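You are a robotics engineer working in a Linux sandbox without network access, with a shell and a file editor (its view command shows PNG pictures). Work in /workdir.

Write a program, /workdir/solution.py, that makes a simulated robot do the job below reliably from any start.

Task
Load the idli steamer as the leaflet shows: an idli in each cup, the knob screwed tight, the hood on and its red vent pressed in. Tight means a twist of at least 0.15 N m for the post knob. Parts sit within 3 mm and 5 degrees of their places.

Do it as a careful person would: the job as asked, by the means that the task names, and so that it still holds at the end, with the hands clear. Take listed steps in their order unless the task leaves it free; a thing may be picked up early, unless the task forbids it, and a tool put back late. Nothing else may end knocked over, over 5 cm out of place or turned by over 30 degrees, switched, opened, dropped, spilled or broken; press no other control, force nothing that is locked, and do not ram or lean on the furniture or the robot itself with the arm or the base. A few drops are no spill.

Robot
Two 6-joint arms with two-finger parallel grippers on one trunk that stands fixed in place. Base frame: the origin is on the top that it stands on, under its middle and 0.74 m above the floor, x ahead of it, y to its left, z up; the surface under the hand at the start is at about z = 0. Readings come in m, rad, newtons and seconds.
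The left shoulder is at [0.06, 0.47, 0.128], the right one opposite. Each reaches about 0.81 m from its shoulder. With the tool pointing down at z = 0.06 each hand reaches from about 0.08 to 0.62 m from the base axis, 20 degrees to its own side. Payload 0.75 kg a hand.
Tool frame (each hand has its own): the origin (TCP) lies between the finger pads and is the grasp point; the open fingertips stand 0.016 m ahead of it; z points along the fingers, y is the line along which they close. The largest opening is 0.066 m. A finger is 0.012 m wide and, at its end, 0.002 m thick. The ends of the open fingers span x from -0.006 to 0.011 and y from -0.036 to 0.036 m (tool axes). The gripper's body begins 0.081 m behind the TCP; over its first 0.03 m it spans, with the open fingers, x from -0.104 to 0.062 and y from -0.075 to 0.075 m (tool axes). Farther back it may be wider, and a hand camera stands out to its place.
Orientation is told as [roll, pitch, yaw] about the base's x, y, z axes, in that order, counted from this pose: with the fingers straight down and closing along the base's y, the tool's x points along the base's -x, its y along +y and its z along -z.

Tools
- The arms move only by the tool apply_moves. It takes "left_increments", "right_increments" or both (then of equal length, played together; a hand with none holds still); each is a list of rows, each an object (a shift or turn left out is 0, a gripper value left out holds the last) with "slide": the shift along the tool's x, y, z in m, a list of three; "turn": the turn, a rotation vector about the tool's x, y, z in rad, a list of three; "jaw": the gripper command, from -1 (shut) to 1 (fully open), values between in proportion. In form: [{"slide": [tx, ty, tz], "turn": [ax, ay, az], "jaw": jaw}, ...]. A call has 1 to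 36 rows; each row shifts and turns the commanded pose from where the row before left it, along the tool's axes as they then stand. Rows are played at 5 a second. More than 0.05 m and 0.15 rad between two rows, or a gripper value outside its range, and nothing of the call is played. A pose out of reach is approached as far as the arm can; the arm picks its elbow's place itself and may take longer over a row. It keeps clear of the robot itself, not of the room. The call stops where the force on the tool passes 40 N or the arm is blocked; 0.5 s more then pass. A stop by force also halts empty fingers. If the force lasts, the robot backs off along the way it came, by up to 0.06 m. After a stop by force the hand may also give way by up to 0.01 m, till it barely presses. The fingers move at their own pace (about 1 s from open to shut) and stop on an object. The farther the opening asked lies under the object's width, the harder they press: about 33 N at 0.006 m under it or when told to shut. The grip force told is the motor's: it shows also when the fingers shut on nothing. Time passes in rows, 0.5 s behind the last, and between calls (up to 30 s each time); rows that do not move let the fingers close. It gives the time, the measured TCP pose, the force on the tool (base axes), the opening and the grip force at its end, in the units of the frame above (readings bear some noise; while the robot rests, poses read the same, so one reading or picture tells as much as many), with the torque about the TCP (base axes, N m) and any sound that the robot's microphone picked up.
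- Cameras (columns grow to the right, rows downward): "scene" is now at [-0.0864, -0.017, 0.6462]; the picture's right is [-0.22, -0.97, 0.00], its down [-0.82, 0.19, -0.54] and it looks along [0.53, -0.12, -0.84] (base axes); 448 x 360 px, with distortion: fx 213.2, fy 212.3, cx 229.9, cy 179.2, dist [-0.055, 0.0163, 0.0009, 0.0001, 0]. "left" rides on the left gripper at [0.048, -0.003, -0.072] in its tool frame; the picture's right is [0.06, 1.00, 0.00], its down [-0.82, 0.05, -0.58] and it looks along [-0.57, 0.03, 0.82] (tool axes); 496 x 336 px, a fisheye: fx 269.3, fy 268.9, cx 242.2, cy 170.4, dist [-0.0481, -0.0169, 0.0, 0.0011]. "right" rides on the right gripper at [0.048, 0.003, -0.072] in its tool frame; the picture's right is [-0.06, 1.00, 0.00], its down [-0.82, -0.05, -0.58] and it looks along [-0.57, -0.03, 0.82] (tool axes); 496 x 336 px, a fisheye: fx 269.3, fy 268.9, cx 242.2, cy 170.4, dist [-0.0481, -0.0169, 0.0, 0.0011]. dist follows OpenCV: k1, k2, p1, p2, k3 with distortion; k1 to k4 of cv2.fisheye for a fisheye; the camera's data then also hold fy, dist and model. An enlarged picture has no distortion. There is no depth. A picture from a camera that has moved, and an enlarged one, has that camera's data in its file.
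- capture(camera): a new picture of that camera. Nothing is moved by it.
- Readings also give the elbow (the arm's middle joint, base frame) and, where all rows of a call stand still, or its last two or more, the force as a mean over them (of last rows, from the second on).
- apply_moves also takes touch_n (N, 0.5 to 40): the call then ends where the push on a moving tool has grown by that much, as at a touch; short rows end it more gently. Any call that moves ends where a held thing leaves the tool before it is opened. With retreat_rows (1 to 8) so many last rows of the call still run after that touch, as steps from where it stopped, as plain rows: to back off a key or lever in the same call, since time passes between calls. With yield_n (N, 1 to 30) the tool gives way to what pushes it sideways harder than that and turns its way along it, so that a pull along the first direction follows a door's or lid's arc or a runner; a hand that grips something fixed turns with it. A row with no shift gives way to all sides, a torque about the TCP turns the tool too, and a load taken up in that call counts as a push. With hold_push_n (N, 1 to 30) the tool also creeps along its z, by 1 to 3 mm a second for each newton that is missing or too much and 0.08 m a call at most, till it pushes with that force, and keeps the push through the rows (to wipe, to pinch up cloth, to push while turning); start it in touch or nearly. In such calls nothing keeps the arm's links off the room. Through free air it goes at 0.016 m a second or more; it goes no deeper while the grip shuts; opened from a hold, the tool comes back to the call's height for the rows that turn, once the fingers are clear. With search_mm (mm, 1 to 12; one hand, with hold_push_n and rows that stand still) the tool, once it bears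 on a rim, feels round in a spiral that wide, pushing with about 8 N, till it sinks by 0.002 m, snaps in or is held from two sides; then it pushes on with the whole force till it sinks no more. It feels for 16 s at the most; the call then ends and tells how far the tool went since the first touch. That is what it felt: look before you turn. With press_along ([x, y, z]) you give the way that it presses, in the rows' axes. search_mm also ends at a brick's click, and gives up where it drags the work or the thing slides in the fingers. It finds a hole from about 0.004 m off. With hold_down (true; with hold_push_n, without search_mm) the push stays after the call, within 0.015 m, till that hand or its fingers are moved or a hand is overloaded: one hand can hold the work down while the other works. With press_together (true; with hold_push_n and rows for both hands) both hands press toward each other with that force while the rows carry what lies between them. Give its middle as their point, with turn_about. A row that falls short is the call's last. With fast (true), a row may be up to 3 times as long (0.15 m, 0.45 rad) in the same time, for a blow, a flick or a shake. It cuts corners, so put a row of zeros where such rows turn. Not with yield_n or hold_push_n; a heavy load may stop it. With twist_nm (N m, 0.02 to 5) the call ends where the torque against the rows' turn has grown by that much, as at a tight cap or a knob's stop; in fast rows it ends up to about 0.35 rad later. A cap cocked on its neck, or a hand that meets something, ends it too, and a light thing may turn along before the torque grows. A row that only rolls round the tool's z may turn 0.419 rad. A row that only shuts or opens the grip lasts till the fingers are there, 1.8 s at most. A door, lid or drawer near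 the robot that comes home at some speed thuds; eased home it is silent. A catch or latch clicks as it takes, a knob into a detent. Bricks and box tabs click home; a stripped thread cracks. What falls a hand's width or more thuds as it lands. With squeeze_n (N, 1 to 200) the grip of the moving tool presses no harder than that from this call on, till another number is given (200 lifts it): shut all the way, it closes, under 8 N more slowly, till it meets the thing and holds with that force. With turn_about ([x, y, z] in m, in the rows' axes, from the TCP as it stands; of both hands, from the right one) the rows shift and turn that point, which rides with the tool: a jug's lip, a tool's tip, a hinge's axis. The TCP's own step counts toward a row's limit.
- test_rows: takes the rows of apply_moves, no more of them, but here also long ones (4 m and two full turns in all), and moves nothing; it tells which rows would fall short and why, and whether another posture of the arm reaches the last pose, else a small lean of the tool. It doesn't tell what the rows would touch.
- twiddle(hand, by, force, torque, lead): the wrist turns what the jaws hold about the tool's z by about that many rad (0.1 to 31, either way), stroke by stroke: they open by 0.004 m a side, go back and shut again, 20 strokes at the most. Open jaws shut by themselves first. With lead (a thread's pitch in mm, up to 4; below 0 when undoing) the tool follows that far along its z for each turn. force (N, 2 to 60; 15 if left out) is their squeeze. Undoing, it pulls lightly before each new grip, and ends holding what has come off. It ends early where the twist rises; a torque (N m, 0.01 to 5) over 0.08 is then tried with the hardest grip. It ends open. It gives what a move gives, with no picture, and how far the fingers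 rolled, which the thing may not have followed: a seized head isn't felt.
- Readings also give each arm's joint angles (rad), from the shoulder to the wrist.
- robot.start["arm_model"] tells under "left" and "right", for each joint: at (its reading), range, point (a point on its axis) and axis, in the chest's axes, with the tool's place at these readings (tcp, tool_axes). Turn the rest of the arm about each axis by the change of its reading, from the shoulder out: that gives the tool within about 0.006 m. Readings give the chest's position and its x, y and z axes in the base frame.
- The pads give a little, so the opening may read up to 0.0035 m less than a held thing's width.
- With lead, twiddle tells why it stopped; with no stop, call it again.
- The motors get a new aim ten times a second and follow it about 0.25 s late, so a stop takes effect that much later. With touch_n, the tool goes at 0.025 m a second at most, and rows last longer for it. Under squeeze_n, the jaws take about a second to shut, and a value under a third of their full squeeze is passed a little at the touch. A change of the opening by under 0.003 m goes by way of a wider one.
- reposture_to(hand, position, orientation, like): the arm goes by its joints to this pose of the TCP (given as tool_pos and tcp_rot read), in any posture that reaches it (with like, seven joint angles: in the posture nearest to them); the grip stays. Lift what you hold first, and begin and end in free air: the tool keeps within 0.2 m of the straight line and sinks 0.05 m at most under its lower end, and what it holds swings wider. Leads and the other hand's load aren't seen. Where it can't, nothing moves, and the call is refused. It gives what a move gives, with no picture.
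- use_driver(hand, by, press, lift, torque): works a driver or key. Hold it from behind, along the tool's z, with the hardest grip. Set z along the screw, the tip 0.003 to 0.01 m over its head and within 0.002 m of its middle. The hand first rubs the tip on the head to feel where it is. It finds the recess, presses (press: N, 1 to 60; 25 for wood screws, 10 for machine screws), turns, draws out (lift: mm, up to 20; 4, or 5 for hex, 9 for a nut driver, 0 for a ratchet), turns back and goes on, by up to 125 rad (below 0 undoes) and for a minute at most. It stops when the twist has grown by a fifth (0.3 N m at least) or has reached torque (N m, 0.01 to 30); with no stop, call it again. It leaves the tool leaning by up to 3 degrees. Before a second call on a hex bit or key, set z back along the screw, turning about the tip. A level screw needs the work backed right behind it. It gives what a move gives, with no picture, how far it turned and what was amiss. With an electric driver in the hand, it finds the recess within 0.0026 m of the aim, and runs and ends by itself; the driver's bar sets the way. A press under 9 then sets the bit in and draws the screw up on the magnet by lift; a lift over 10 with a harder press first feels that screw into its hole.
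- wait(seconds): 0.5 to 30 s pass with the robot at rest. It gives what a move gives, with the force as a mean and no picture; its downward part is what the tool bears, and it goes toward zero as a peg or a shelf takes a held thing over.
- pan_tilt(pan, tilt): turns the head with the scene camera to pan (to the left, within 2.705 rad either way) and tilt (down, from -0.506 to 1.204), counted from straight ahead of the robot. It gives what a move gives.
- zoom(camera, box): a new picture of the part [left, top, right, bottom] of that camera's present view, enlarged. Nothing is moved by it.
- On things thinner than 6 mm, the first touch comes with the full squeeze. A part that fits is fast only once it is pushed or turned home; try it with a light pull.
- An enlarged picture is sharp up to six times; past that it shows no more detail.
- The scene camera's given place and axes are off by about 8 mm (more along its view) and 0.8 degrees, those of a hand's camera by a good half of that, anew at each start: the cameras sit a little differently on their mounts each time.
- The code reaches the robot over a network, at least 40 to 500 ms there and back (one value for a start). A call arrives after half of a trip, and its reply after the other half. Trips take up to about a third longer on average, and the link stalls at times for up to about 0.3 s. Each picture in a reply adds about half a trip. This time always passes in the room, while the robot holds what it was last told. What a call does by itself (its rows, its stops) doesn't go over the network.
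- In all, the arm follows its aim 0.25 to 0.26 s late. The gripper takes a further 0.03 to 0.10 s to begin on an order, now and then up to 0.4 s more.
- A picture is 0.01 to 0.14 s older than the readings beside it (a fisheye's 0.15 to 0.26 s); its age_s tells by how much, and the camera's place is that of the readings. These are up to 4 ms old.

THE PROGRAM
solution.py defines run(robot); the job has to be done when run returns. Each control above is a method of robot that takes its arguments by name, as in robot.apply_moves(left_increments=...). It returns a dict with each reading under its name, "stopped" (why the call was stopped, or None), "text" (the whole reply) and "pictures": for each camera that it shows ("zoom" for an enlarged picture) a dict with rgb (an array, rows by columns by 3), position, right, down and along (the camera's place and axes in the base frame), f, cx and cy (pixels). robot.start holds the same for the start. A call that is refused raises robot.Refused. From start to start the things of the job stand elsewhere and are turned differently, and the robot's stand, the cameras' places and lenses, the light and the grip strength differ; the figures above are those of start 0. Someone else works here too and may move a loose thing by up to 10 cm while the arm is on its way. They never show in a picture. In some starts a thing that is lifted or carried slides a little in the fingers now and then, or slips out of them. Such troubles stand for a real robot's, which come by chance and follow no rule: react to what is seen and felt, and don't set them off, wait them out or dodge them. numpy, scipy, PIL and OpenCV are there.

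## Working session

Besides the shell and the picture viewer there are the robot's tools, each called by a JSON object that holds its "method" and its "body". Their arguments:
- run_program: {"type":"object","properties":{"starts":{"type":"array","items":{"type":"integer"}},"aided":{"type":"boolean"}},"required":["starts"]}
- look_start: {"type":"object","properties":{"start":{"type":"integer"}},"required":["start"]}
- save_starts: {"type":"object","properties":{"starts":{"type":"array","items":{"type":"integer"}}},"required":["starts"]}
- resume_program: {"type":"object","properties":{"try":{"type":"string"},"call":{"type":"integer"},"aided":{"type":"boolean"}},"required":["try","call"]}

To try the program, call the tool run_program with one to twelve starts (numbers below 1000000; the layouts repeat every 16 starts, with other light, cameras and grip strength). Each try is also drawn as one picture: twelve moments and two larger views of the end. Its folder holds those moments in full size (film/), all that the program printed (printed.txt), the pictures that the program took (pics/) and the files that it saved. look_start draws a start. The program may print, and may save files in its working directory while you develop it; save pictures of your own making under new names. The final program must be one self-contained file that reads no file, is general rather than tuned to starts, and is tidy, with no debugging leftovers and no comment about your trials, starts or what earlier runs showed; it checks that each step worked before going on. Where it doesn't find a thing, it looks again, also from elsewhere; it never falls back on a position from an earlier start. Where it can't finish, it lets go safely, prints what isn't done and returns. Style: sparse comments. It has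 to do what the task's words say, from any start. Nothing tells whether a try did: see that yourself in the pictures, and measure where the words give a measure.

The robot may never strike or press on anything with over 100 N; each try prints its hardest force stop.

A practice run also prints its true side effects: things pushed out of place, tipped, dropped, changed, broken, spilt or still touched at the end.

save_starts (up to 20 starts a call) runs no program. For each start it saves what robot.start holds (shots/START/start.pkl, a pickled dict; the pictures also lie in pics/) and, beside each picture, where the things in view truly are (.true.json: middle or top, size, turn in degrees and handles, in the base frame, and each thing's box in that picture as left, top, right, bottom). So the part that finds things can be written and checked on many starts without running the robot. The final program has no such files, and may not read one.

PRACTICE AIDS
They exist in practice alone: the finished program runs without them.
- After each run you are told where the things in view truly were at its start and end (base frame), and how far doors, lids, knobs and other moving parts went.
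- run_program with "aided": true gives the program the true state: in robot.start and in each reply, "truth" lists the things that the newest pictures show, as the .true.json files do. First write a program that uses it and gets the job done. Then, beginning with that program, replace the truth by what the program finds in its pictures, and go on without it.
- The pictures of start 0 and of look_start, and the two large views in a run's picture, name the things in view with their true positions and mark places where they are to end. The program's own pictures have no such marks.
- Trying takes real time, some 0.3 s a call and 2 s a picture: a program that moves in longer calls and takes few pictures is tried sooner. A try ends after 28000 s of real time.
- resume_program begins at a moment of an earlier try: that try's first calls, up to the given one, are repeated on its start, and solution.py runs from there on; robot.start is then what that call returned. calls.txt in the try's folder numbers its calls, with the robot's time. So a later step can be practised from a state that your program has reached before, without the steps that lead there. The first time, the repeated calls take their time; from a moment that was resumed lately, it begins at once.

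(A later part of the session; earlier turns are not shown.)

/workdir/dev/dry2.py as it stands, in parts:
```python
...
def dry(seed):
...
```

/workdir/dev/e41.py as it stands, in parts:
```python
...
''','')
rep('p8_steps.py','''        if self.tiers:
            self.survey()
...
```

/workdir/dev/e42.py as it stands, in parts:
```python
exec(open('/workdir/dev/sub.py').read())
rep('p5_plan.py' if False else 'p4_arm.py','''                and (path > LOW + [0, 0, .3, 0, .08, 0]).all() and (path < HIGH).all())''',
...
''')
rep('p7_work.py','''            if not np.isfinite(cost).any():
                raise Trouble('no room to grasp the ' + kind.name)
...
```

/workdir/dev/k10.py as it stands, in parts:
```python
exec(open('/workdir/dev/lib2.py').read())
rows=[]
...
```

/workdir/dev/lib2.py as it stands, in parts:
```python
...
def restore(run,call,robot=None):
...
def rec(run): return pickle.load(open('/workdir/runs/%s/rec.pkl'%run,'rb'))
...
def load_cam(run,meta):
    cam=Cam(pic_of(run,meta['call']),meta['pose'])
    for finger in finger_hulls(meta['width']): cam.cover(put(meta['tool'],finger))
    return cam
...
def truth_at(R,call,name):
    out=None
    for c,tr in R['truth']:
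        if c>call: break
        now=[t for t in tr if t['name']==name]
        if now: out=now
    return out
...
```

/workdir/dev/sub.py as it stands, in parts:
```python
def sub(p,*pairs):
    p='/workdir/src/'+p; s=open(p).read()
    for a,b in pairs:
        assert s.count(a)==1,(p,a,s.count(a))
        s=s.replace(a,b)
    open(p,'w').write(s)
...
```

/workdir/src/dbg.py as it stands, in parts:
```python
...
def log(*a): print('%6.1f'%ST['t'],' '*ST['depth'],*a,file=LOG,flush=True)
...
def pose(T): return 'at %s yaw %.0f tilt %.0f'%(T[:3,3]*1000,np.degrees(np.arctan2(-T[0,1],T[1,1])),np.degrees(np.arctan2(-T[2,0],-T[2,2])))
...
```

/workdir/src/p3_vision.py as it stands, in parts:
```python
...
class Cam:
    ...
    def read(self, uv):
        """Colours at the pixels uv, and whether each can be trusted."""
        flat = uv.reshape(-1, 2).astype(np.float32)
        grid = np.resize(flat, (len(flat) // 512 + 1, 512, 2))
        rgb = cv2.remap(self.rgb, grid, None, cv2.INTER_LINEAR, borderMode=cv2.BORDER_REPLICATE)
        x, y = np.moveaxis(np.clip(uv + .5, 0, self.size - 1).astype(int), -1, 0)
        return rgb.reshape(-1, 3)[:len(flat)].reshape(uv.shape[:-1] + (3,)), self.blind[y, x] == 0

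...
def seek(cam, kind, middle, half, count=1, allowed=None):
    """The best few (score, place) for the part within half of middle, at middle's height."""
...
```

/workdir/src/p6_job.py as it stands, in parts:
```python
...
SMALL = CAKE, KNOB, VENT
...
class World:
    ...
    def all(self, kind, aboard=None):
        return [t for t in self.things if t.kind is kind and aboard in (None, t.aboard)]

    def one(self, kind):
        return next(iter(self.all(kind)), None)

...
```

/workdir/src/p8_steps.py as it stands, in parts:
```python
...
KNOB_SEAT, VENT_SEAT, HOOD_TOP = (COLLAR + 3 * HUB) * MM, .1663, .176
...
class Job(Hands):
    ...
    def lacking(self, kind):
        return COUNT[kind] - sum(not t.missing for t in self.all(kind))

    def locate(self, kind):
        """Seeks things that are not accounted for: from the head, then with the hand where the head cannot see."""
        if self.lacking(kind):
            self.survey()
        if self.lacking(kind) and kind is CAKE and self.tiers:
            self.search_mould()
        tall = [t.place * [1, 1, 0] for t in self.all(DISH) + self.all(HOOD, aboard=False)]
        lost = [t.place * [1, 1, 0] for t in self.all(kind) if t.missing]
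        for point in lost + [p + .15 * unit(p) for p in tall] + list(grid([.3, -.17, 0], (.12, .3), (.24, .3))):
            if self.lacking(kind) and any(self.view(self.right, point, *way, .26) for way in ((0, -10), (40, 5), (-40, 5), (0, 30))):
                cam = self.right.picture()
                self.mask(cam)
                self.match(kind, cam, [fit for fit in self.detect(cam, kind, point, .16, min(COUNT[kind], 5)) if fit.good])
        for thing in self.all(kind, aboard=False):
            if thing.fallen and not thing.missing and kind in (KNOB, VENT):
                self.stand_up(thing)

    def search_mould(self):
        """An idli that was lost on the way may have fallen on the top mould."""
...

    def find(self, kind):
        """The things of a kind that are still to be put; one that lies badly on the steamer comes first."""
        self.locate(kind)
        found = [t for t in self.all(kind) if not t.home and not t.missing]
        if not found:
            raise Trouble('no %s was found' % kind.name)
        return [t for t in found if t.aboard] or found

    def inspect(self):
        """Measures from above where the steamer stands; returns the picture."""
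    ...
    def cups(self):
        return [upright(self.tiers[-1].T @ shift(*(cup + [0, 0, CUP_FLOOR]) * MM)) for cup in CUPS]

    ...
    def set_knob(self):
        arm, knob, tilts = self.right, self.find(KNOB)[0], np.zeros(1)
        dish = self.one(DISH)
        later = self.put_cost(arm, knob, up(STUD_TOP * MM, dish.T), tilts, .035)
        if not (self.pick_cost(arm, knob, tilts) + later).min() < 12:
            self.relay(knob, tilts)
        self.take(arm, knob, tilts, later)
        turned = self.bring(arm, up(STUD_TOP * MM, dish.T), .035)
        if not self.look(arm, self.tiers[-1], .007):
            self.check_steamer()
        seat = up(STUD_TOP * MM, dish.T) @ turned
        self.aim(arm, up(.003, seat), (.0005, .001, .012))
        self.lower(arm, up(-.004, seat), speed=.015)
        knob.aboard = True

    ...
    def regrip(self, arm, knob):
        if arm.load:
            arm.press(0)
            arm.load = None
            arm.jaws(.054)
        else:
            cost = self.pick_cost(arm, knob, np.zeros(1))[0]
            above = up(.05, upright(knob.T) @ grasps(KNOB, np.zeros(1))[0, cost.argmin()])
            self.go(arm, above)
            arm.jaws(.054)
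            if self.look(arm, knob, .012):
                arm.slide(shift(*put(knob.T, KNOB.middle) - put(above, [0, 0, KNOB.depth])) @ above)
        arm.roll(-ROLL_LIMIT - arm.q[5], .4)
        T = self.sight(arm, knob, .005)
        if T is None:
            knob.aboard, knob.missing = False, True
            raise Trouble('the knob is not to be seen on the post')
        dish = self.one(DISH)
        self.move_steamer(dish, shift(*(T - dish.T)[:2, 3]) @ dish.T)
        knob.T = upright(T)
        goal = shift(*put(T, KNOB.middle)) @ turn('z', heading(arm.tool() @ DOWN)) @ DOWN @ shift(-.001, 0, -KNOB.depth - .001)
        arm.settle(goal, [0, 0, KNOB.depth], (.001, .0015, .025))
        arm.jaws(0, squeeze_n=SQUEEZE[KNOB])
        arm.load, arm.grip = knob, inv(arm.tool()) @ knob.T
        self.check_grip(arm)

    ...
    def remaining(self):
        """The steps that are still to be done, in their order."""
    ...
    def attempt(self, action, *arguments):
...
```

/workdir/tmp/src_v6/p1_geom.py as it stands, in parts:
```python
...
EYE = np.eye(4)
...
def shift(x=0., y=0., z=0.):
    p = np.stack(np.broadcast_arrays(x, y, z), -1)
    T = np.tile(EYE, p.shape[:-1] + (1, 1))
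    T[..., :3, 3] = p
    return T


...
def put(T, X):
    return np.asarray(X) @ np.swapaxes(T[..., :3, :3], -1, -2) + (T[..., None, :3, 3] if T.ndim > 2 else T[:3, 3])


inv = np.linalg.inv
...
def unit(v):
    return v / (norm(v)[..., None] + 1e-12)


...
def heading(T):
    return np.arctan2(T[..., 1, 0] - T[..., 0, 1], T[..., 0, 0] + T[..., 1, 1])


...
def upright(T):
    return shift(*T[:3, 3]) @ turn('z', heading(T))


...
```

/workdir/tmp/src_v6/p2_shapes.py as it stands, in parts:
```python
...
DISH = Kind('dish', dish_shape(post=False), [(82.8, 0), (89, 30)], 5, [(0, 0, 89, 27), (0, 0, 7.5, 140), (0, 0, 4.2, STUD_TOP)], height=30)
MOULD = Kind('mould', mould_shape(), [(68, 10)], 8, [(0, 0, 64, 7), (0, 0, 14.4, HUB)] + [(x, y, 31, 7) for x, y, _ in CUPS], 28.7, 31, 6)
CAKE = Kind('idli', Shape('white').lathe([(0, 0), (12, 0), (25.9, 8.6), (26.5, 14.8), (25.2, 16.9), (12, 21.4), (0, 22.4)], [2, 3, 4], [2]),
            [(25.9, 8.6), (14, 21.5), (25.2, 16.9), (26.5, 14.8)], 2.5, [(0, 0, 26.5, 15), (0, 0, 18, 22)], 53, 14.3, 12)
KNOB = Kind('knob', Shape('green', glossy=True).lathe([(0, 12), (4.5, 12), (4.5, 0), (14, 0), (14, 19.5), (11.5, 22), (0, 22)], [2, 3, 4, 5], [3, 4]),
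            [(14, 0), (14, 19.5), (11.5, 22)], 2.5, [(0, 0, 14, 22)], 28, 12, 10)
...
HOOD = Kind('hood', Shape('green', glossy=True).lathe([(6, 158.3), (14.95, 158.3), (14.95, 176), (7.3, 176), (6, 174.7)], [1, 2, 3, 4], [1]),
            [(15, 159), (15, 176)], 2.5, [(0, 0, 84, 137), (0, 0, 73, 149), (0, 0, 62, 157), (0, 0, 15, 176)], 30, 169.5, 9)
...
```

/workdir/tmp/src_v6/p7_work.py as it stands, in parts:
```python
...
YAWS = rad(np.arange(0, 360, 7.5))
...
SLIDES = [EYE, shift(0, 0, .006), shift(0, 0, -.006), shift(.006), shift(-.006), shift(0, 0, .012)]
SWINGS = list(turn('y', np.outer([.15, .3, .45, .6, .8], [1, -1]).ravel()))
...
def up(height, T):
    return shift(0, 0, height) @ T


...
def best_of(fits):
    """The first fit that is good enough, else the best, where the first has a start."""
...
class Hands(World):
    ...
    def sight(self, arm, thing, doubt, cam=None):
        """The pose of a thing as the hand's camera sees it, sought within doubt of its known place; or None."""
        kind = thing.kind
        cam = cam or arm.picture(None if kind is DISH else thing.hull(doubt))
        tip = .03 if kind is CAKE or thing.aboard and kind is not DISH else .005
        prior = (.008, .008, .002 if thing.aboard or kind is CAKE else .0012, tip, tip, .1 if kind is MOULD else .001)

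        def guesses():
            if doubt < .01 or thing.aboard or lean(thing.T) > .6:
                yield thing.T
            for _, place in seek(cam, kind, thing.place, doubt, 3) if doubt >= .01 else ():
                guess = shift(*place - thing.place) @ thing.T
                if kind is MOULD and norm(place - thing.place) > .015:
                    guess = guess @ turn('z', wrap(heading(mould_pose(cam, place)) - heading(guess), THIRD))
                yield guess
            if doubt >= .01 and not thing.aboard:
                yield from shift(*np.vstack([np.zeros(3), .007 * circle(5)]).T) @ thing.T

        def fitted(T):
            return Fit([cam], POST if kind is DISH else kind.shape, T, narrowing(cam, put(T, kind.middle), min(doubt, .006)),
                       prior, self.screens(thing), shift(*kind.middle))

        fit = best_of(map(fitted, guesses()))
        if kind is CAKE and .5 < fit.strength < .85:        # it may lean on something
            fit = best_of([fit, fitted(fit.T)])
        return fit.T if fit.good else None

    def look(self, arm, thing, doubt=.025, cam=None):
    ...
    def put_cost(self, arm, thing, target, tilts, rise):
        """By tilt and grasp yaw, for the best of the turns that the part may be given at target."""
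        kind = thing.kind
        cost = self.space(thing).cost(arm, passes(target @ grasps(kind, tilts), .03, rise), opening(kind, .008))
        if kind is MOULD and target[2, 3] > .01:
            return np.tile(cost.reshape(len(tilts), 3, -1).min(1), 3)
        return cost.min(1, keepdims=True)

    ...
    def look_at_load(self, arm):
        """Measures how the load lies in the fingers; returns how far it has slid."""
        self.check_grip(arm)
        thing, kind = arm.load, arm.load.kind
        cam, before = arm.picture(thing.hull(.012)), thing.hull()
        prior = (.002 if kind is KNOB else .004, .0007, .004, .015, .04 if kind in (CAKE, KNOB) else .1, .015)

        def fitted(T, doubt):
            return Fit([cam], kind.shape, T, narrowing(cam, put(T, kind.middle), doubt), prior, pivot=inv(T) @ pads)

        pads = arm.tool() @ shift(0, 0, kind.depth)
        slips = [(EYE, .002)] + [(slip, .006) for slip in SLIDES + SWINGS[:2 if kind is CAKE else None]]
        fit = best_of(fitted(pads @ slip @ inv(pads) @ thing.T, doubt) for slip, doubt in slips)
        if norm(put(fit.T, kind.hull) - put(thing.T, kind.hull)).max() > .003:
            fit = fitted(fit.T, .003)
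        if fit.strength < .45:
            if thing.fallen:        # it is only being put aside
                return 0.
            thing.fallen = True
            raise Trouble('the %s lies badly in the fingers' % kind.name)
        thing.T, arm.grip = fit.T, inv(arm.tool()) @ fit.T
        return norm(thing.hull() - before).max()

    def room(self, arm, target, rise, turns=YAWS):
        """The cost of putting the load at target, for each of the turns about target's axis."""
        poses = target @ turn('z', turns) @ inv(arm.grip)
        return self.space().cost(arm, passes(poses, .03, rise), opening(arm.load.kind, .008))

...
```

View /workdir/tmp/v.png

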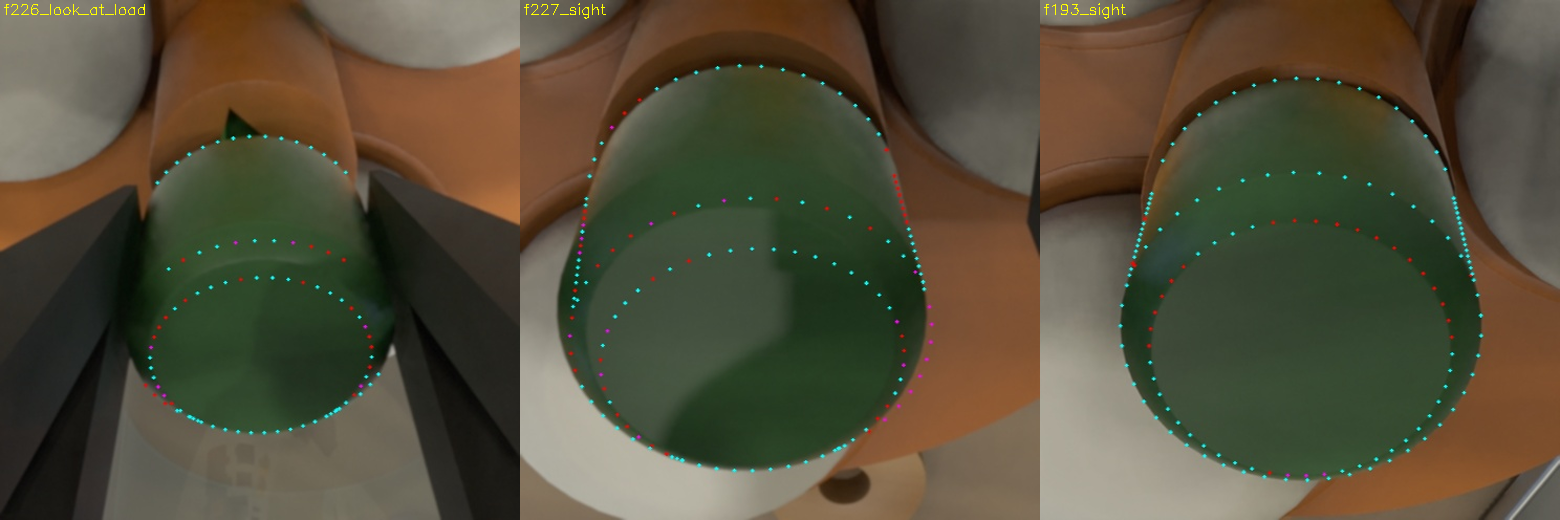

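```bash
cd /workdir && grep -A22 "take right knob" runs/032_start1018/dbg.txt | tail -22 | cut -c1-150; grep -h "look_at_load slid" runs/032_start*/dbg.txt | awk '/w 2[67]\.[0-9]$/ && /middle in tool/' | grep -E "tool \[.* (9|10|11)\.[0-9]?\]" | cut -c8-90 | head -24; n=$(grep -n "TROUBLE" runs/032_start1039/dbg.txt | head -1 | cut -d: -f1); sed -n "$((n-6)),$((n+14))p" runs/032_start1039/dbg.txt | grep -v "f[0-9]*_look_at_load" | cut -c1-150
```

```text
 551.1    go right at [ 520.7 -154.2   72. ] yaw -47 tilt -0 off [1.  0.1 7.1]
 551.1    f214_sight green share 0.96/0.96 n 80 at [ 519.1 -154.7   -5.5] moved [ 0.6 -1.5 -5.5] lean 0.2 turned -0.0
 560.2     f215_look_at_load green share 0.78/0.78 n 40 at [ 516.4 -156.1   14.1] moved [-0.   0.1  6.2] lean 1.5 turned 0.0
 560.2     f216_look_at_load green share 0.80/0.80 n 40 at [ 516.4 -156.1   14. ] moved [0.  0.1 6.2] lean 1.5 turned 0.0
 560.2     f217_look_at_load green share 0.80/0.80 n 40 at [ 516.4 -156.1   14. ] moved [ 0.1  0.2 12.2] lean 1.5 turned 0.0
 560.2     f218_look_at_load green share 0.78/0.78 n 40 at [ 516.4 -156.1   14. ] moved [-0.1  0.1  0.2] lean 1.5 turned 0.0
 560.2     f219_look_at_load green share 0.68/0.15 n 44 at [ 512.4 -152.2    6.6] moved [ 0.1 -0.3 -1.3] lean 1.5 turned 0.0
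 560.2     f220_look_at_load green share 0.91/0.72 n 44 at [ 519.6 -159.6    9.2] moved [-0.9  1.   1.4] lean 1.7 turned 0.0
 560.2     f221_look_at_load green share 0.53/0.15 n 49 at [ 516.5 -156.5   -4.8] moved [ 0.2 -0.1 -0.6] lean 1.4 turned 0.0
 560.2     f222_look_at_load green share 0.90/0.90 n 40 at [ 516.1 -155.8   13.5] moved [ 0.9 -0.9  5.6] lean 7.3 turned -0.0
 560.2     f223_look_at_load green share 0.90/0.90 n 40 at [ 516.1 -155.8   13.6] moved [ 0.  -0.1  0. ] lean 6.4 turned -0.0
 560.2    look_at_load slid 7.3 middle in tool [-1.6 -0.   4.7] rot [-6.2  0.3] F [ 0.5 -0.1 -3.3] w 27.2
 565.9   go right at [ 372.5 -158.3  208.8] yaw 44 tilt 6 off [-0.4  0.4  4.4]
 565.9    f224_look_at_load green share 0.93/0.93 n 40 at [ 373.8 -156.2  196.7] moved [ 0.1  0.  -0. ] lean 0.7 turned -0.0
 565.9   look_at_load slid 0.2 middle in tool [-1.7 -0.   4.8] rot [-6.2  0.5] F [4.4 4.7 1.9] w 27.2
 565.9   f225_sight orange share 0.96/0.96 n 191 at [ 373.9 -155.7  105.3] moved [0.  1.4 0.7] lean 0.3 turned -0.3
 569.2     f226_look_at_load green share 0.98/0.98 n 40 at [ 373.8 -155.6  161.2] moved [-0.2 -0.1  0.3] lean 0.1 turned 0.0
 569.2    look_at_load slid 0.5 middle in tool [-1.4 -0.   4.5] rot [-6.   0.2] F [-1.2 -1.2 -0.5] w 27.2
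 569.2   aim off [-0.2 -0.   0.1] [-0.1 -0.1  0.2] F [-1.2 -1.2 -0.5] w 27.2
 570.8   lower to 154.1 off [-0.5  0.9  1.7] [ 0.   0.2 -0.2] F [ 0.9 -0.4  2.7] w 27.2
 570.8  snapshot 366
 570.8  > screw_knob
  look_at_load slid 6.5 middle in tool [ 3.  -0.1 10.2] rot [-35.1  -0.6] F [0.7 0.
    look_at_load slid 0.2 middle in tool [ 3.  -0.1 10.2] rot [-35.2  -0.6] F [1.4 
   look_at_load slid 0.6 middle in tool [-1.   0.  10.3] rot [0.3 0.1] F [ 0.7  1.1
  look_at_load slid 0.4 middle in tool [-1.1  0.1 10.2] rot [-0.7  0.4] F [-4.1 -2.
   look_at_load slid 0.8 middle in tool [-0.8  0.2  9.6] rot [-0.5  0.2] F [2.7 1.6
  look_at_load slid 0.5 middle in tool [ 0.3  0.1 10.2] rot [-0.7  0.2] F [-3.9 -5.
   look_at_load slid 0.6 middle in tool [0.5 0.1 9.7] rot [-0.6  0.3] F [-1.7 -1.6 
   look_at_load slid 0.6 middle in tool [-0.7  0.1 10.4] rot [ 0.1 -0.3] F [ 0.7  1
  look_at_load slid 0.2 middle in tool [-0.7  0.2 10.3] rot [ 0.3 -0.1] F [-3.3 -3.
   look_at_load slid 0.8 middle in tool [-0.5  0.2  9.8] rot [-0.6 -0. ] F [ 0.8  0
   look_at_load slid 0.7 middle in tool [-0.3  0.  10.3] rot [-0.2 -0.1] F [ 0.4 -0
  look_at_load slid 0.1 middle in tool [-0.2  0.  10.2] rot [0.1 0. ] F [-3.9 -4.1 
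   look_at_load slid 0.7 middle in tool [-0.2 -0.   9.8] rot [-0.8 -0.2] F [-0.4 -1
    look_at_load slid 0.4 middle in tool [0.8 0.2 9.9] rot [29.2 -0.9] F [ 1.1 -0.5
   look_at_load slid 1.1 middle in tool [-1.3  0.2  9.8] rot [-0.   0.8] F [ 0.4  0
  look_at_load slid 0.4 middle in tool [-1.4  0.2 10.1] rot [0.2 0.9] F [-3.4 -3.8 
   look_at_load slid 0.6 middle in tool [-1.3  0.2  9.6] rot [-0.4  0.7] F [-1.6 -0
  look_at_load slid 6.4 middle in tool [ 3.1 -0.1 10.2] rot [-34.6  -0.6] F [-1.8  
    look_at_load slid 0.1 middle in tool [ 3.1 -0.1 10.2] rot [-34.7  -0.6] F [ 0.6
   look_at_load slid 0.2 middle in tool [-0.9  0.   9.4] rot [-0.  -0.1] F [ 0.1  0
  look_at_load slid 0.1 middle in tool [-0.9  0.   9.3] rot [-0.1  0.1] F [-3.  -4.
 851.3   > take right hood[462.  50.   0.]  
 854.7    go right at [434.6  15.7 222.4] yaw 51 tilt 40 off [-2.3  0.8 -1.9]
 854.7    f197_sight green share 0.96/0.96 n 100 at [459.5  50.1  -1.2] moved [ 0.3  1.2 -1.2] lean 0.1 turned 0.0
 864.2    look_at_load slid 1.9 middle in tool [-0.2  0.1  8.3] rot [-40.8  -0.2] F [-3.9 -5.5 -3.4] w 29.7
 866.6      ## apply_moves stopped in row 8 (right hand): the held thing left the tool; the commanded pose is now the measured one stopped in row 8 (r
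 866.6    !! TROUBLE the right arm was stopped: stopped in row 8 (right hand): the held thing left the tool; the commanded pose is now the measured on
 866.6  snapshot 489
 866.6  > recover
 868.0   snapshot 490
 868.0   > put_aside right
 868.0    !! TROUBLE the hood is not in the fingers
 869.8   > survey
 874.8    go right at [ 300. -470.  300.] yaw -0 tilt -0 off [-0.5  0.8 -5.8]
 874.8      detect dish 1 of 1 [(array([ 323.5, -118.6]), np.float64(0.81))]
 874.8  snapshot 498
 874.8  > put_hood
 874.8   > survey
 874.8      detect dish 1 of 1 [(array([ 323.2, -118.3]), np.float64(0.76))]
 874.8   > inspect
 881.4    go right at [ 322.8 -113.9  244.2] yaw 54 tilt -5 off [0.  2.2 0.1]
```

```bash
cd /workdir && python3 view.py 3 520 1 runs/032_start1018/fits/f214*.jpg runs/032_start1018/fits/f215*.jpg runs/032_start1018/fits/f223*.jpg; grep -h -A3 -E "take right (knob|vent)" runs/0{28,32}_start*/dbg.txt | grep _sight | cut -c10-110
```

```text
 f150_sight green share 1.00/1.00 n 79 at [ 229.7 -121.6   -0.8] moved [-0.2 -1.  -0.8] lean 0.1 turn
 f172_sight red share 0.92/0.92 n 84 at [ 164.5 -375.6   -0.4] moved [ 0.5  1.  -0.4] lean 0.2 turned
 f208_sight green share 0.95/0.95 n 80 at [ 522.7 -156.3    0.1] moved [-0.7  0.4  0.1] lean 0.2 turn
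 f229_sight red share 0.92/0.92 n 84 at [  20.4 -293.6   -0.3] moved [ 1.2 -0.7 -0.3] lean 0.2 turned
 f202_sight green share 0.99/0.99 n 80 at [  86.8 -230.8    0.2] moved [ 0.5 -1.   0.2] lean 0.0 turn
 f223_sight red share 0.96/0.96 n 83 at [  86.2 -315.     1. ] moved [-0.8  0.8  1. ] lean 0.2 turned
 f207_sight green share 0.76/0.17 n 80 at [ 143.9 -138.    -0.1] moved [ 0.   0.3 -0.1] lean 0.0 turn
 f208_sight green share 0.68/0.18 n 80 at [ 148.6 -138.8    0. ] moved [-2.3 -0.5  0. ] lean 0.0 turn
 f213_sight green share 0.98/0.98 n 80 at [ 140.5 -226.9   -1. ] moved [-0.2 -0.5 -1. ] lean 0.3 turn
 f234_sight red share 1.00/1.00 n 68 at [154.7  51.7  -0.8] moved [-0.3 -0.9 -0.8] lean 0.1 turned 0.
 f204_sight green share 0.95/0.95 n 79 at [119.9 -14.3  -0.4] moved [ 0.2 -1.2 -0.4] lean 0.1 turned 
 f228_sight red share 1.00/1.00 n 68 at [ 140.2 -109.3    0.1] moved [-0.2 -1.4  0.1] lean 0.1 turned
 f272_sight green share 0.95/0.95 n 80 at [ 87.  -78.4  -0.2] moved [-0.1 -0.7 -0.2] lean 0.1 turned 
 f298_sight red share 0.93/0.93 n 84 at [192.7 -78.7  -0.2] moved [-0.  -0.3 -0.2] lean 0.1 turned -0
 f214_sight green share 0.96/0.96 n 80 at [ 519.1 -154.7   -5.5] moved [ 0.6 -1.5 -5.5] lean 0.2 turn
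 f134_sight green share 0.96/0.96 n 80 at [ 248.3 -159.3   -0.7] moved [-0.8 -0.1 -0.7] lean 0.1 turn
 f159_sight red share 0.99/0.99 n 68 at [ 533.8 -338.2    1.2] moved [-1.2  0.1  1.2] lean 0.0 turned
 f182_sight green share 1.00/1.00 n 80 at [120.6 -16.   -1. ] moved [-0.  -0.7 -1. ] lean 0.2 turned 
 f207_sight red share 1.00/1.00 n 68 at [ 140.9 -110.5   -0.5] moved [ 0.2 -0.4 -0.5] lean 0.1 turned
 f174_sight green share 0.98/0.97 n 80 at [ 227.  -121.3   -0.6] moved [-0.5 -0.9 -0.6] lean 0.2 turn
 f198_sight red share 0.88/0.88 n 85 at [ 161.1 -375.3    0. ] moved [ 0.3 -0.2  0. ] lean 0.3 turned
 f215_sight green share 0.99/0.99 n 80 at [  87.  -159.9   -0.4] moved [-0.3 -0.4 -0.4] lean 0.0 turn
 f237_sight red share 0.99/0.99 n 83 at [454.9 -94.3  -0.4] moved [ 0.8 -0.8 -0.4] lean 0.2 turned 0.
  f003_sight green share 0.99/0.99 n 79 at [73.9 27.4 -0.4] moved [ 1.  -0.4 -0.4] lean 0.1 turned -0
 f160_sight green share 0.97/0.97 n 80 at [181.8 -73.   -0.9] moved [ 0.6 -0.3 -0.9] lean 0.1 turned 
 f185_sight red share 0.88/0.88 n 68 at [ 461.  -225.4    1.8] moved [-1.2 -1.7  1.8] lean 0.2 turned
 f225_sight green share 1.00/1.00 n 80 at [ 87.9 -73.8  -0. ] moved [ 0.1 -1.2 -0. ] lean 0.1 turned 
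 f246_sight red share 0.85/0.85 n 85 at [194.9 -73.8   0.3] moved [-1.2 -1.1  0.3] lean 0.0 turned 0.
 f247_sight red share 0.85/0.85 n 85 at [194.9 -73.8   0.3] moved [-1.   2.3  0.3] lean 0.0 turned 0.
```

View /workdir/tmp/v.png

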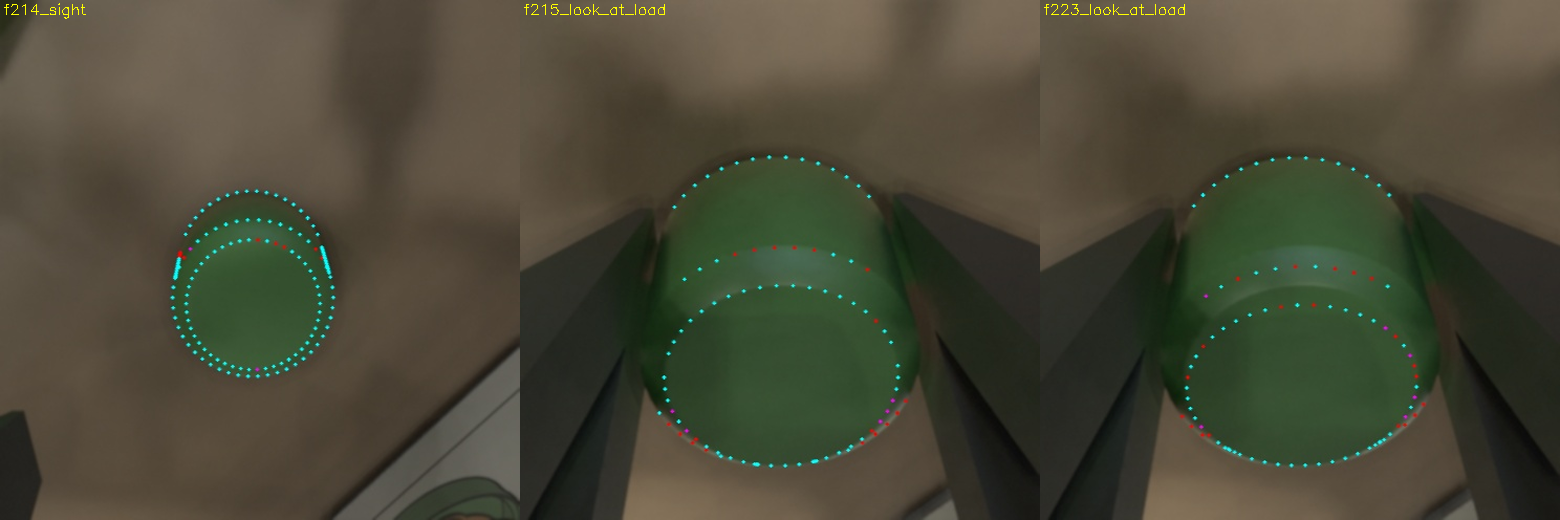

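```bash
cd /workdir && cat > dev/k11.py <<'E'
import re,glob,numpy as np
num=lambda s: np.array([float(x) for x in s.split()])
for f in sorted(glob.glob('/workdir/runs/0[123][0-9]_start*/dbg.txt')):
    kind=None; prev=None; tilt=0
    for l in open(f):
        m=re.search(r'> take \w+ (\w+)',l)
        if m: kind=m[1]; prev=None
        m=re.search(r'go \w+ at .* tilt (-?\d+)',l)
        if m and prev is None: tilt=float(m[1])
        m=re.search(r'look_at_load slid ([\d.]+) middle in tool \[(.*?)\] rot \[(.*?)\]',l)
        if m:
            p,r=num(m[2]),num(m[3])
            if float(m[1])>3.5 and kind!='idli': print(f.split('/')[3],l[:6],kind,m[1],p,'from',prev[0] if prev else 'grasp','drot',(r-(prev[1] if prev else [-tilt,0])).round(1))
            prev=p,r
E
python3 dev/k11.py | tail -50
```

```text
015_start100  614.0 knob 5.0 [0.3 0.2 5.8] from grasp drot [ 0.2 -0.2]
015_start100  617.6 knob 4.5 [-2.6 -0.1  8.9] from [0.3 0.2 5.8] drot [-0.5  0.4]
015_start101 1063.5 hood 6.8 [-1.9  0.1  7.4] from [0.  0.2 7.7] drot [-17.2   0.1]
015_start104  518.9 mould 5.3 [-0.5  0.2  8.5] from [-0.8  0.2  6.1] drot [-0.3  0.2]
018_start110  419.3 mould 4.9 [-0.6  0.2  7.4] from [-0.6  0.3  5.9] drot [ 0.  -0.2]
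018_start113  131.6 mould 5.8 [0.9 0.  7.7] from [0.3 0.  7. ] drot [-0.1 -0.5]
018_start114  116.0 mould 4.1 [ 1.9 -0.1  5.3] from [ 1.4 -0.   4.7] drot [ 0.  -0.2]
018_start114  258.3 mould 10.9 [ 4.7 -0.1 10.4] from [-0.5 -0.1  6. ] drot [1.7 1.4]
018_start114  872.9 vent 3.8 [-1.1  0.1  8.3] from grasp drot [-1.5  0.6]
018_start115  142.9 mould 3.8 [2.4 0.1 8.5] from [0.8 0.2 6.3] drot [ 0.3 -0.9]
018_start115 1141.5 hood 4.4 [ 2.8  0.2 11.5] from [0.2 0.1 8.1] drot [0.6 0. ]
020_start120  158.6 mould 4.0 [0.5 0.2 6.2] from [0.3 0.1 6.3] drot [0.1 0.1]
020_start123  958.5 vent 6.5 [ 1.9  0.  16.5] from [-0.1  0.1 10.5] drot [ 0.1 -0.5]
022_start116 1095.8 hood 8.2 [ 4.1 -0.3  2.7] from grasp drot [-5.6  1.9]
022_start131  211.3 mould 4.3 [1.1 0.1 6.1] from [0.5 0.1 5.5] drot [0. 0.]
022_start135  485.1 mould 5.1 [ 1.7  0.3 10.7] from [0.3 0.3 6.3] drot [-0.2 -0.3]
026_start139  179.6 knob 4.0 [-0.5  0.2 11.4] from grasp drot [-187.5  179.4]
026_start139  188.4 knob 4.8 [-0.5  0.3  8.8] from [-0.5  0.2 11.4] drot [   7.8 -358.9]
028_start203  467.2 mould 6.2 [ 1.4 -0.2  5. ] from [ 1.  -0.2  5.2] drot [ 0.1 -0.1]
028_start204  512.2 mould 7.0 [ 2.1  0.2 12. ] from [0.2 0.2 5.9] drot [0.5 0.3]
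028_start206  143.4 mould 6.6 [3.1 0.1 7.2] from [1.7 0.1 5.4] drot [ 0.  -0.4]
032_start1006  451.8 mould 6.5 [ 3.  -0.1 10.2] from [ 0.3 -0.1  4.9] drot [ 0.3 -0.3]
032_start1018  560.2 knob 7.3 [-1.6 -0.   4.7] from grasp drot [-6.2  0.3]
032_start1048 1112.1 hood 6.5 [ 5.1  0.2 13.4] from [0.8 0.2 8.8] drot [-0.9 -0.2]
032_start206  509.0 mould 6.4 [ 3.1 -0.1 10.2] from [ 0.3 -0.1  5.5] drot [ 0.6 -0.5]
```

```bash
cd /workdir && cat > tmp/e.py <<'E'
exec(open('/workdir/dev/sub.py').read())
sub('p7_work.py',
("""        slips = [(EYE, .002)] + [(slip, .006) for slip in SLIDES + SWINGS[:2 if kind is CAKE else None]]
        fit = best_of(fitted(pads @ slip @ inv(pads) @ thing.T, doubt) for slip, doubt in slips)
""","""        fit = fitted(thing.T, .002)
        for slips, enough in ((SLIDES, .85), (SWINGS[:2 if kind is CAKE else None], .6 if kind in SMALL else .85)):
            if fit.strength < enough:
                fit = best_of(itertools.chain([fit], (fitted(pads @ slip @ inv(pads) @ thing.T, .006) for slip in slips)))
"""),
("""        return fit.T if fit.good else None
""","""        ray, sunk = put(fit.T, kind.middle) - cam.pose[:3, 3], -.002 - put(fit.T, kind.hull)[:, 2].min()
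        return shift(*ray * max(sunk, 0) / min(ray[2], -.02)) @ fit.T if fit.good else None     # nothing lies under the table
"""))
sub('p8_steps.py',
("""            self.search_mould()
""","""            self.search_mould()
        if self.lacking(kind) and kind is KNOB and self.checked == 3:
            self.search_post()
"""),
("    def find(self, kind):",'''    def search_post(self):
        """A knob that was lost from the hand may still be on the post."""
        cam = self.inspect()
        for score, place in seek(cam, KNOB, put(self.one(DISH).T, [0, 0, KNOB_SEAT + .004]), .006):
            for knob in self.all(KNOB) if score > .5 else ():
                knob.T, knob.aboard, knob.missing = shift(*place), True, False

    def find(self, kind):'''),
("""        dish = self.one(DISH)
        later = self.put_cost(arm, knob,""","""        if knob.aboard:
            return
        dish = self.one(DISH)
        later = self.put_cost(arm, knob,"""),
("""        T = self.sight(arm, knob, .005)
""","""        knob.T = upright(knob.T)
        T = self.sight(arm, knob, .005)
"""))
E
python3 tmp/e.py; grep -n "def upright" -A3 src/p1_geom.py; cat > dev/x35.py <<'E'
def DEV(robot):
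    job=restore(robot,'032_start1018',383)
    _s=seek
    def seek2(cam,kind,middle,*a,**k):
        r=_s(cam,kind,middle,*a,**k)
        if kind is KNOB and middle[2]>.1: log('SEEK',r)
        return r
    globals()['seek']=seek2
    for _ in range(6):
        if job.remaining() and not job.attempt(job.remaining()[0]): any(job.attempt(job.recover) for _ in range(4))
    log('left',len(job.remaining()))
E
./build.sh dev/x35.py; cat > dev/k12.py <<'E'
exec(open('/workdir/dev/lib2.py').read())
# the post search on pictures without a knob
for run in ('032_start1018','032_start1039','032_start206','032_start1048','032_start1006'):
    R=rec(run); fs=[f for f in R['fits'] if f['kind']=='post' and 'sight' in f['name'] and f['meta']]
    out=[]
    for f in fs[-4:]:
        cam=load_cam(run,f['meta']); r=seek(cam,KNOB,put(f['T'],[0,0,KNOB_SEAT+.004]),.006); out.append((f['meta']['call'],r and round(float(r[0][0]),2)))
    print(run,out)
E
python3 dev/k12.py
```

```text
79:def upright(T):
80-    return shift(*T[:3, 3]) @ turn('z', heading(T))
81-
82-
  2014  12808 104694 solution.py
032_start1018 [(150, 0.35), (240, []), (265, []), (350, [])]
032_start1039 [(250, []), (335, []), (478, 0.9), (506, 0.91)]
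032_start206 [(274, []), (298, []), (404, []), (548, 0.67)]
032_start1048 [(262, []), (285, []), (370, []), (520, 0.85)]
032_start1006 [(241, []), (266, []), (357, []), (507, 0.88)]
```

{"method": "resume_program", "body": {"try": "032_start1018", "call": 383, "aided": true}}

```text
start 1018: the program ran to its end; ended at 1000 s after 243 calls; force stops 0; side effects: none; picture: runs/033_start1018/film.png
truly, at the start (base frame, m): steamer dish middle [0.375, -0.16, 0.079], turned -90.0 degrees; idli mould middle [0.193, -0.029, 0.021], turned -85.0 degrees; idli middle [0.246, -0.363, 0.015], turned -89.0 degrees; idli middle [0.248, -0.441, 0.015], turned -89.0 degrees; idli middle [0.24, -0.529, 0.015], turned -4.0 degrees; idli mould middle [0.254, 0.178, 0.021], turned -78.0 degrees; idli middle [0.515, -0.293, 0.011], turned -67.0 degrees; idli middle [0.326, -0.44, 0.015], turned -89.0 degrees; idli middle [0.508, -0.389, 0.011], turned 111.0 degrees; idli mould middle [0.439, 0.167, 0.021], turned -95.0 degrees; idli middle [0.155, -0.179, 0.011], turned -164.0 degrees; idli middle [0.335, -0.523, 0.015], turned -148.0 degrees; idli middle [0.511, -0.514, 0.011], turned -47.0 degrees; steamer hood middle [0.51, 0.0, 0.088], turned -90.0 degrees; post knob middle [0.52, -0.157, 0.011], turned -175.0 degrees; steam vent middle [0.019, -0.296, 0.012], turned 154.0 degrees
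truly, at the end (base frame, m): steamer dish middle [0.365, -0.166, 0.079], turned -91.0 degrees; idli mould middle [0.359, -0.166, 0.041], turned -91.0 degrees; idli middle [0.323, -0.163, 0.118], turned -127.0 degrees; idli middle [0.388, -0.128, 0.118], turned -101.0 degrees; idli mould middle [0.36, -0.166, 0.083], turned -91.0 degrees; idli middle [0.385, -0.203, 0.118], turned -103.0 degrees; idli middle [0.321, -0.164, 0.034], turned 143.0 degrees; idli mould middle [0.368, -0.161, 0.125], turned 148.0 degrees; idli middle [0.322, -0.164, 0.076], turned 167.0 degrees; steamer hood middle [0.365, -0.167, 0.11], turned -115.0 degrees; post knob middle [0.365, -0.166, 0.157], turned 106.0 degrees; steam vent middle [0.365, -0.167, 0.2], turned -133.0 degrees; peg block middle [0.232, -0.21, 0.008], turned -90.0 degrees; filter lid middle [0.305, 0.345, 0.014], turned -90.0 degrees; tap seal middle [0.32, 0.515, 0.013], turned -90.0 degrees; tap top middle [0.385, 0.5, 0.016], turned -90.0 degrees
put hood: the hood is not in the fingers
```

```bash
cd /workdir && grep SEEK runs/033_start1018/dbg.txt; grep -B7 -A3 "TROUBLE" runs/033_start1018/dbg.txt | cut -c1-170; cat > dev/k13.py <<'E'
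exec(open('/workdir/dev/lib2.py').read())
for run in sys.argv[1:]:
    R=rec(run); last=None
    for c in R['calls']:
        if c['side']=='right' and c['load']=='hood' or last:
            h=truth_at(R,c['call'],'steamer hood'); print(c['call'],c['t'],c['F'],c['M'],round(c['width']*1000,1),c['who'][-5:-1],h and (h[0]['centre'],h[0]['tilt'],h[0]['yaw']))
            last=c['load']=='hood'
            if not last: break
E
python3 dev/k13.py 033_start1018 032_start1039 | cut -c1-190
```

```text
 605.4   SEEK [(np.float64(0.9649077142987932), array([ 0.4, -0.2,  0.2]))]
 894.8    go right at [ 366.2 -161.5  244.9] yaw 45 tilt -5 off [-6.2  1.3  3.1]
 894.8    f013_sight orange share 0.77/0.77 n 175 at [ 364.2 -162.2  105.3] moved [0.3 1.7 0.8] lean 0.8 turned -0.7
 894.8    f014_sight green share 0.85/0.85 n 55 at [ 364.4 -163.2    0.2] moved [ 0.4 -1.3 -1.3] lean 0.2 turned 0.0
 894.8     steamer [ 364.5 -163.1    0.2] yaw 29.3 top askew [-1.6] true [([0.365, -0.166, 0.079], -91.0)] [(0.0, 0), (-1.0, 0), (-1.0, 0)]
 894.8   > take right hood[512.   3.   0.]  
 898.2    go right at [479.4 -26.9 222.4] yaw 43 tilt 40 off [-1.5  2.2 -1. ]
 898.2    f015_sight green share 0.99/0.99 n 99 at [509.9   3.8  -1.6] moved [ 1.2  1.  -1.6] lean 0.1 turned -0.0
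 910.6     !! TROUBLE the hood is not in the fingers
 910.6  snapshot 554
 910.6  > recover
 911.6     ## apply_moves stopped in row 2 (right hand): the held thing left the tool; the commanded pose is now the measured one stopped in row 2 (right hand): the held 
554 910.6 [-3.9, -5.1, -2.3] [0.07, -0.11, -0.05] 12.2 ['take', 'slide', 'follow', 'play'] ([0.509, -0.003, 0.088], 0, -91.0)
555 911.6 [-0.6, -1.2, 0.3] [-0.01, 0.03, 0.01] 65.6 ['attempt', 'loud', 'recover', 'jaws'] ([0.509, -0.003, 0.088], 0, -91.0)
487 864.2 [-3.9, -5.5, -3.4] [0.13, -0.07, -0.02] 29.7 ['take', 'slide', 'follow', 'play'] ([0.46, 0.05, 0.108], 0, -90.0)
489 866.6 [-0.2, -1.4, 1.1] [-0.05, 0.06, -0.01] 0.3 ['bring', 'go', 'follow', 'play'] ([0.459, 0.05, 0.088], 0, -86.0)
490 868.0 [0.1, 0.5, -1.5] [-0.03, -0.08, 0.0] 66.0 ['attempt', 'loud', 'recover', 'jaws'] ([0.459, 0.05, 0.088], 0, -86.0)
```

```bash
cd /workdir && for s in 137 174; do OMP_NUM_THREADS=1 timeout 200 python3 dev/dry2.py c $s $((s+1)) | cut -c1-200; grep -B9 -m1 TROUBLE tmp/dryc/dbg.txt | cut -c1-140; done
```

```text
137 ok 451s cpu 13 idli[ 289 -348]>[ 308 -298]@10@8 hood[456  52]>[515  78]@2 | 
174 ok 438s cpu 13 hood[465  49]>[539  82]@19 dish[ 330 -111]>[357 -92]@19 idli[ 455 -478]>[ 439 -385]@17 | 
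```

```bash
cd /workdir && for s in 137 174; do OMP_NUM_THREADS=1 timeout 200 python3 dev/dry2.py c $s $((s+1)) 4 | cut -c1-200; grep -B7 -m1 TROUBLE tmp/dryc/dbg.txt | cut -c1-140; done
```

```text
137 FAIL 16 175s cpu 9 dish[ 322 -108]>[ 355 -120]@19 | fill cup: no room to put the idli down
  82.6    go right at [ 386.5 -271.4   75.4] yaw 33 tilt 10 off [-0.  0. -0.]
  94.0   go right at [ 304.3 -125.1   85.5] yaw 42 tilt 10 off [ 0. -0. -0.]
  96.4   aim off [ 0. -0.  0.] [-0.  0.  0.] F [0 0 0] w 52.0
  99.4  > fill_cup
  99.4   > draw_steamer
  99.4   > take right idli[ 367. -350.    0.]  
 102.4    go right at [ 357.3 -354.    75.4] yaw 23 tilt 10 off [0. 0. 0.]
 109.2   !! TROUBLE no room to put the idli down
174 FAIL 11 257s cpu 11 hood[465  49]>[539  82]@19 idli[  93 -194]>[   5 -190]@17 dish[ 330 -111]>[356 -45]@14 | fill cup: no room to put the idli down
 165.4    go right at [ 349.  -350.6   76.3] yaw 22 tilt -0 off [ 0. -0. -0.]
 177.4   go right at [307.4 -47.9 127.7] yaw 33 tilt 0 off [-0. -0.  0.]
 179.8   aim off [ 0.  0. -0.] [0. 0. 0.] F [0 0 0] w 52.0
 182.8  > fill_cup
 182.8   > draw_steamer
 182.8   > take right idli[ 233. -264.    0.]  
 185.8    go right at [ 233.5 -264.4   76.3] yaw 47 tilt -0 off [0. 0. 0.]
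 192.6   !! TROUBLE no room to put the idli down
```

```bash
cd /workdir && cat > dev/k14.py <<'E'
import sys; seed=int(sys.argv[1]); sys.argv=['x','c','0','0','4']
exec(open('/workdir/dev/dry2.py').read())
_b=Job.bring
def bring(self,arm,target,rise,turns=YAWS):
    try: return _b(self,arm,target,rise,turns)
    except Trouble:
        m=self.tiers[-1]; o=sys.__stdout__
        print('grip',np.degrees(np.arctan2(arm.grip[0,2],-arm.grip[2,2])),'target',target[:3,3]*1000,'mould',m.place*1000,np.degrees(heading(m.T)),[(t.kind.name,(t.place*1000).round()) for t in self.things if t.kind in (HOOD,MOULD) and not t.aboard],self.leaflets,file=o)
        for c in self.cups():
            out=unit((c[:3,3]-m.place)*[1,1,0])
            print(c[:3,3]*1000,self.put_cost(arm,arm.load,c,np.arange(-25,26,5),.035).ravel(),[[round(float(self.room(arm,up(h,shift(*off*out)@c),.035).min()),1) for off in (0,.003,.006)] for h in (0,.002,.004)],file=o)
        raise SystemExit
Job.bring=bring
dry(seed)
E
OMP_NUM_THREADS=1 python3 dev/k14.py 137; OMP_NUM_THREADS=1 python3 dev/k14.py 174
```

```text
grip -10.0 target [375.7 -75.8  24.4] mould [ 354.6 -119.9   19.8] 4.478888526734338 [('mould', array([417., 226.,   0.])), ('mould', array([252., 221.,   0.])), ('hood', array([456.,  52.,   0.]))] [(np.float64(0.5315762891048954), np.float64(-0.44399999999999984), np.float64(-0.02799999999999947)), (np.float64(0.5215762891048954), np.float64(0.31600000000000084), 0.8)]
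[ 311.9 -123.3   22.4] [ 0.   0.5  0.5  2.1  7.8 28.   5.1  1.2  0.1  0.   0.5] [[1.2, 1.1, 1.9], [0.7, 0.8, 1.1], [0.3, 0.4, 0.5]]
[ 378.9 -155.3   22.4] [ 0.   0.4  0.5  2.   7.8 28.1  5.2  1.2  0.2  0.   0.5] [[1.2, 1.1, 1.9], [0.7, 0.8, 1.1], [0.4, 0.4, 0.6]]
[373.1 -81.2  22.4] [ inf  inf  inf  inf 26.5 28.4  5.6  5.5  inf  inf  inf] [[5.5, 14.1, inf], [5.5, 14.1, inf], [5.5, 14.1, inf]]
grip 1.667777625809755e-14 target [378.1  -1.2  66.4] mould [356.2 -44.9  61.8] 3.459306651942736 [('mould', array([437., 225.,   0.])), ('hood', array([539.,  82.,   0.]))] [(np.float64(0.5117381061791121), np.float64(-0.47599999999999987), np.float64(-0.0599999999999995)), (np.float64(0.5157381061791121), np.float64(0.2760000000000008), 0.8)]
[313.4 -47.5  64.4] [0.  0.  0.  0.1 0.5 0.  0.  0.  0.  0.  0.3] [[0.0, 0.0, 0.0], [0.0, 0.0, 0.0], [0.0, 0.0, 0.0]]
[379.9 -80.7  64.4] [0.  0.  0.  0.1 0.5 0.  0.  0.  0.  0.  0.3] [[0.0, 0.0, 0.0], [0.0, 0.0, 0.0], [0.0, 0.0, 0.0]]
[375.4  -6.5  64.4] [ inf  inf  inf  6.   1.1  0.9  3.   5.8 29.2  inf  inf] [[0.9, 1.3, inf], [1.0, inf, inf], [1.1, inf, inf]]
```

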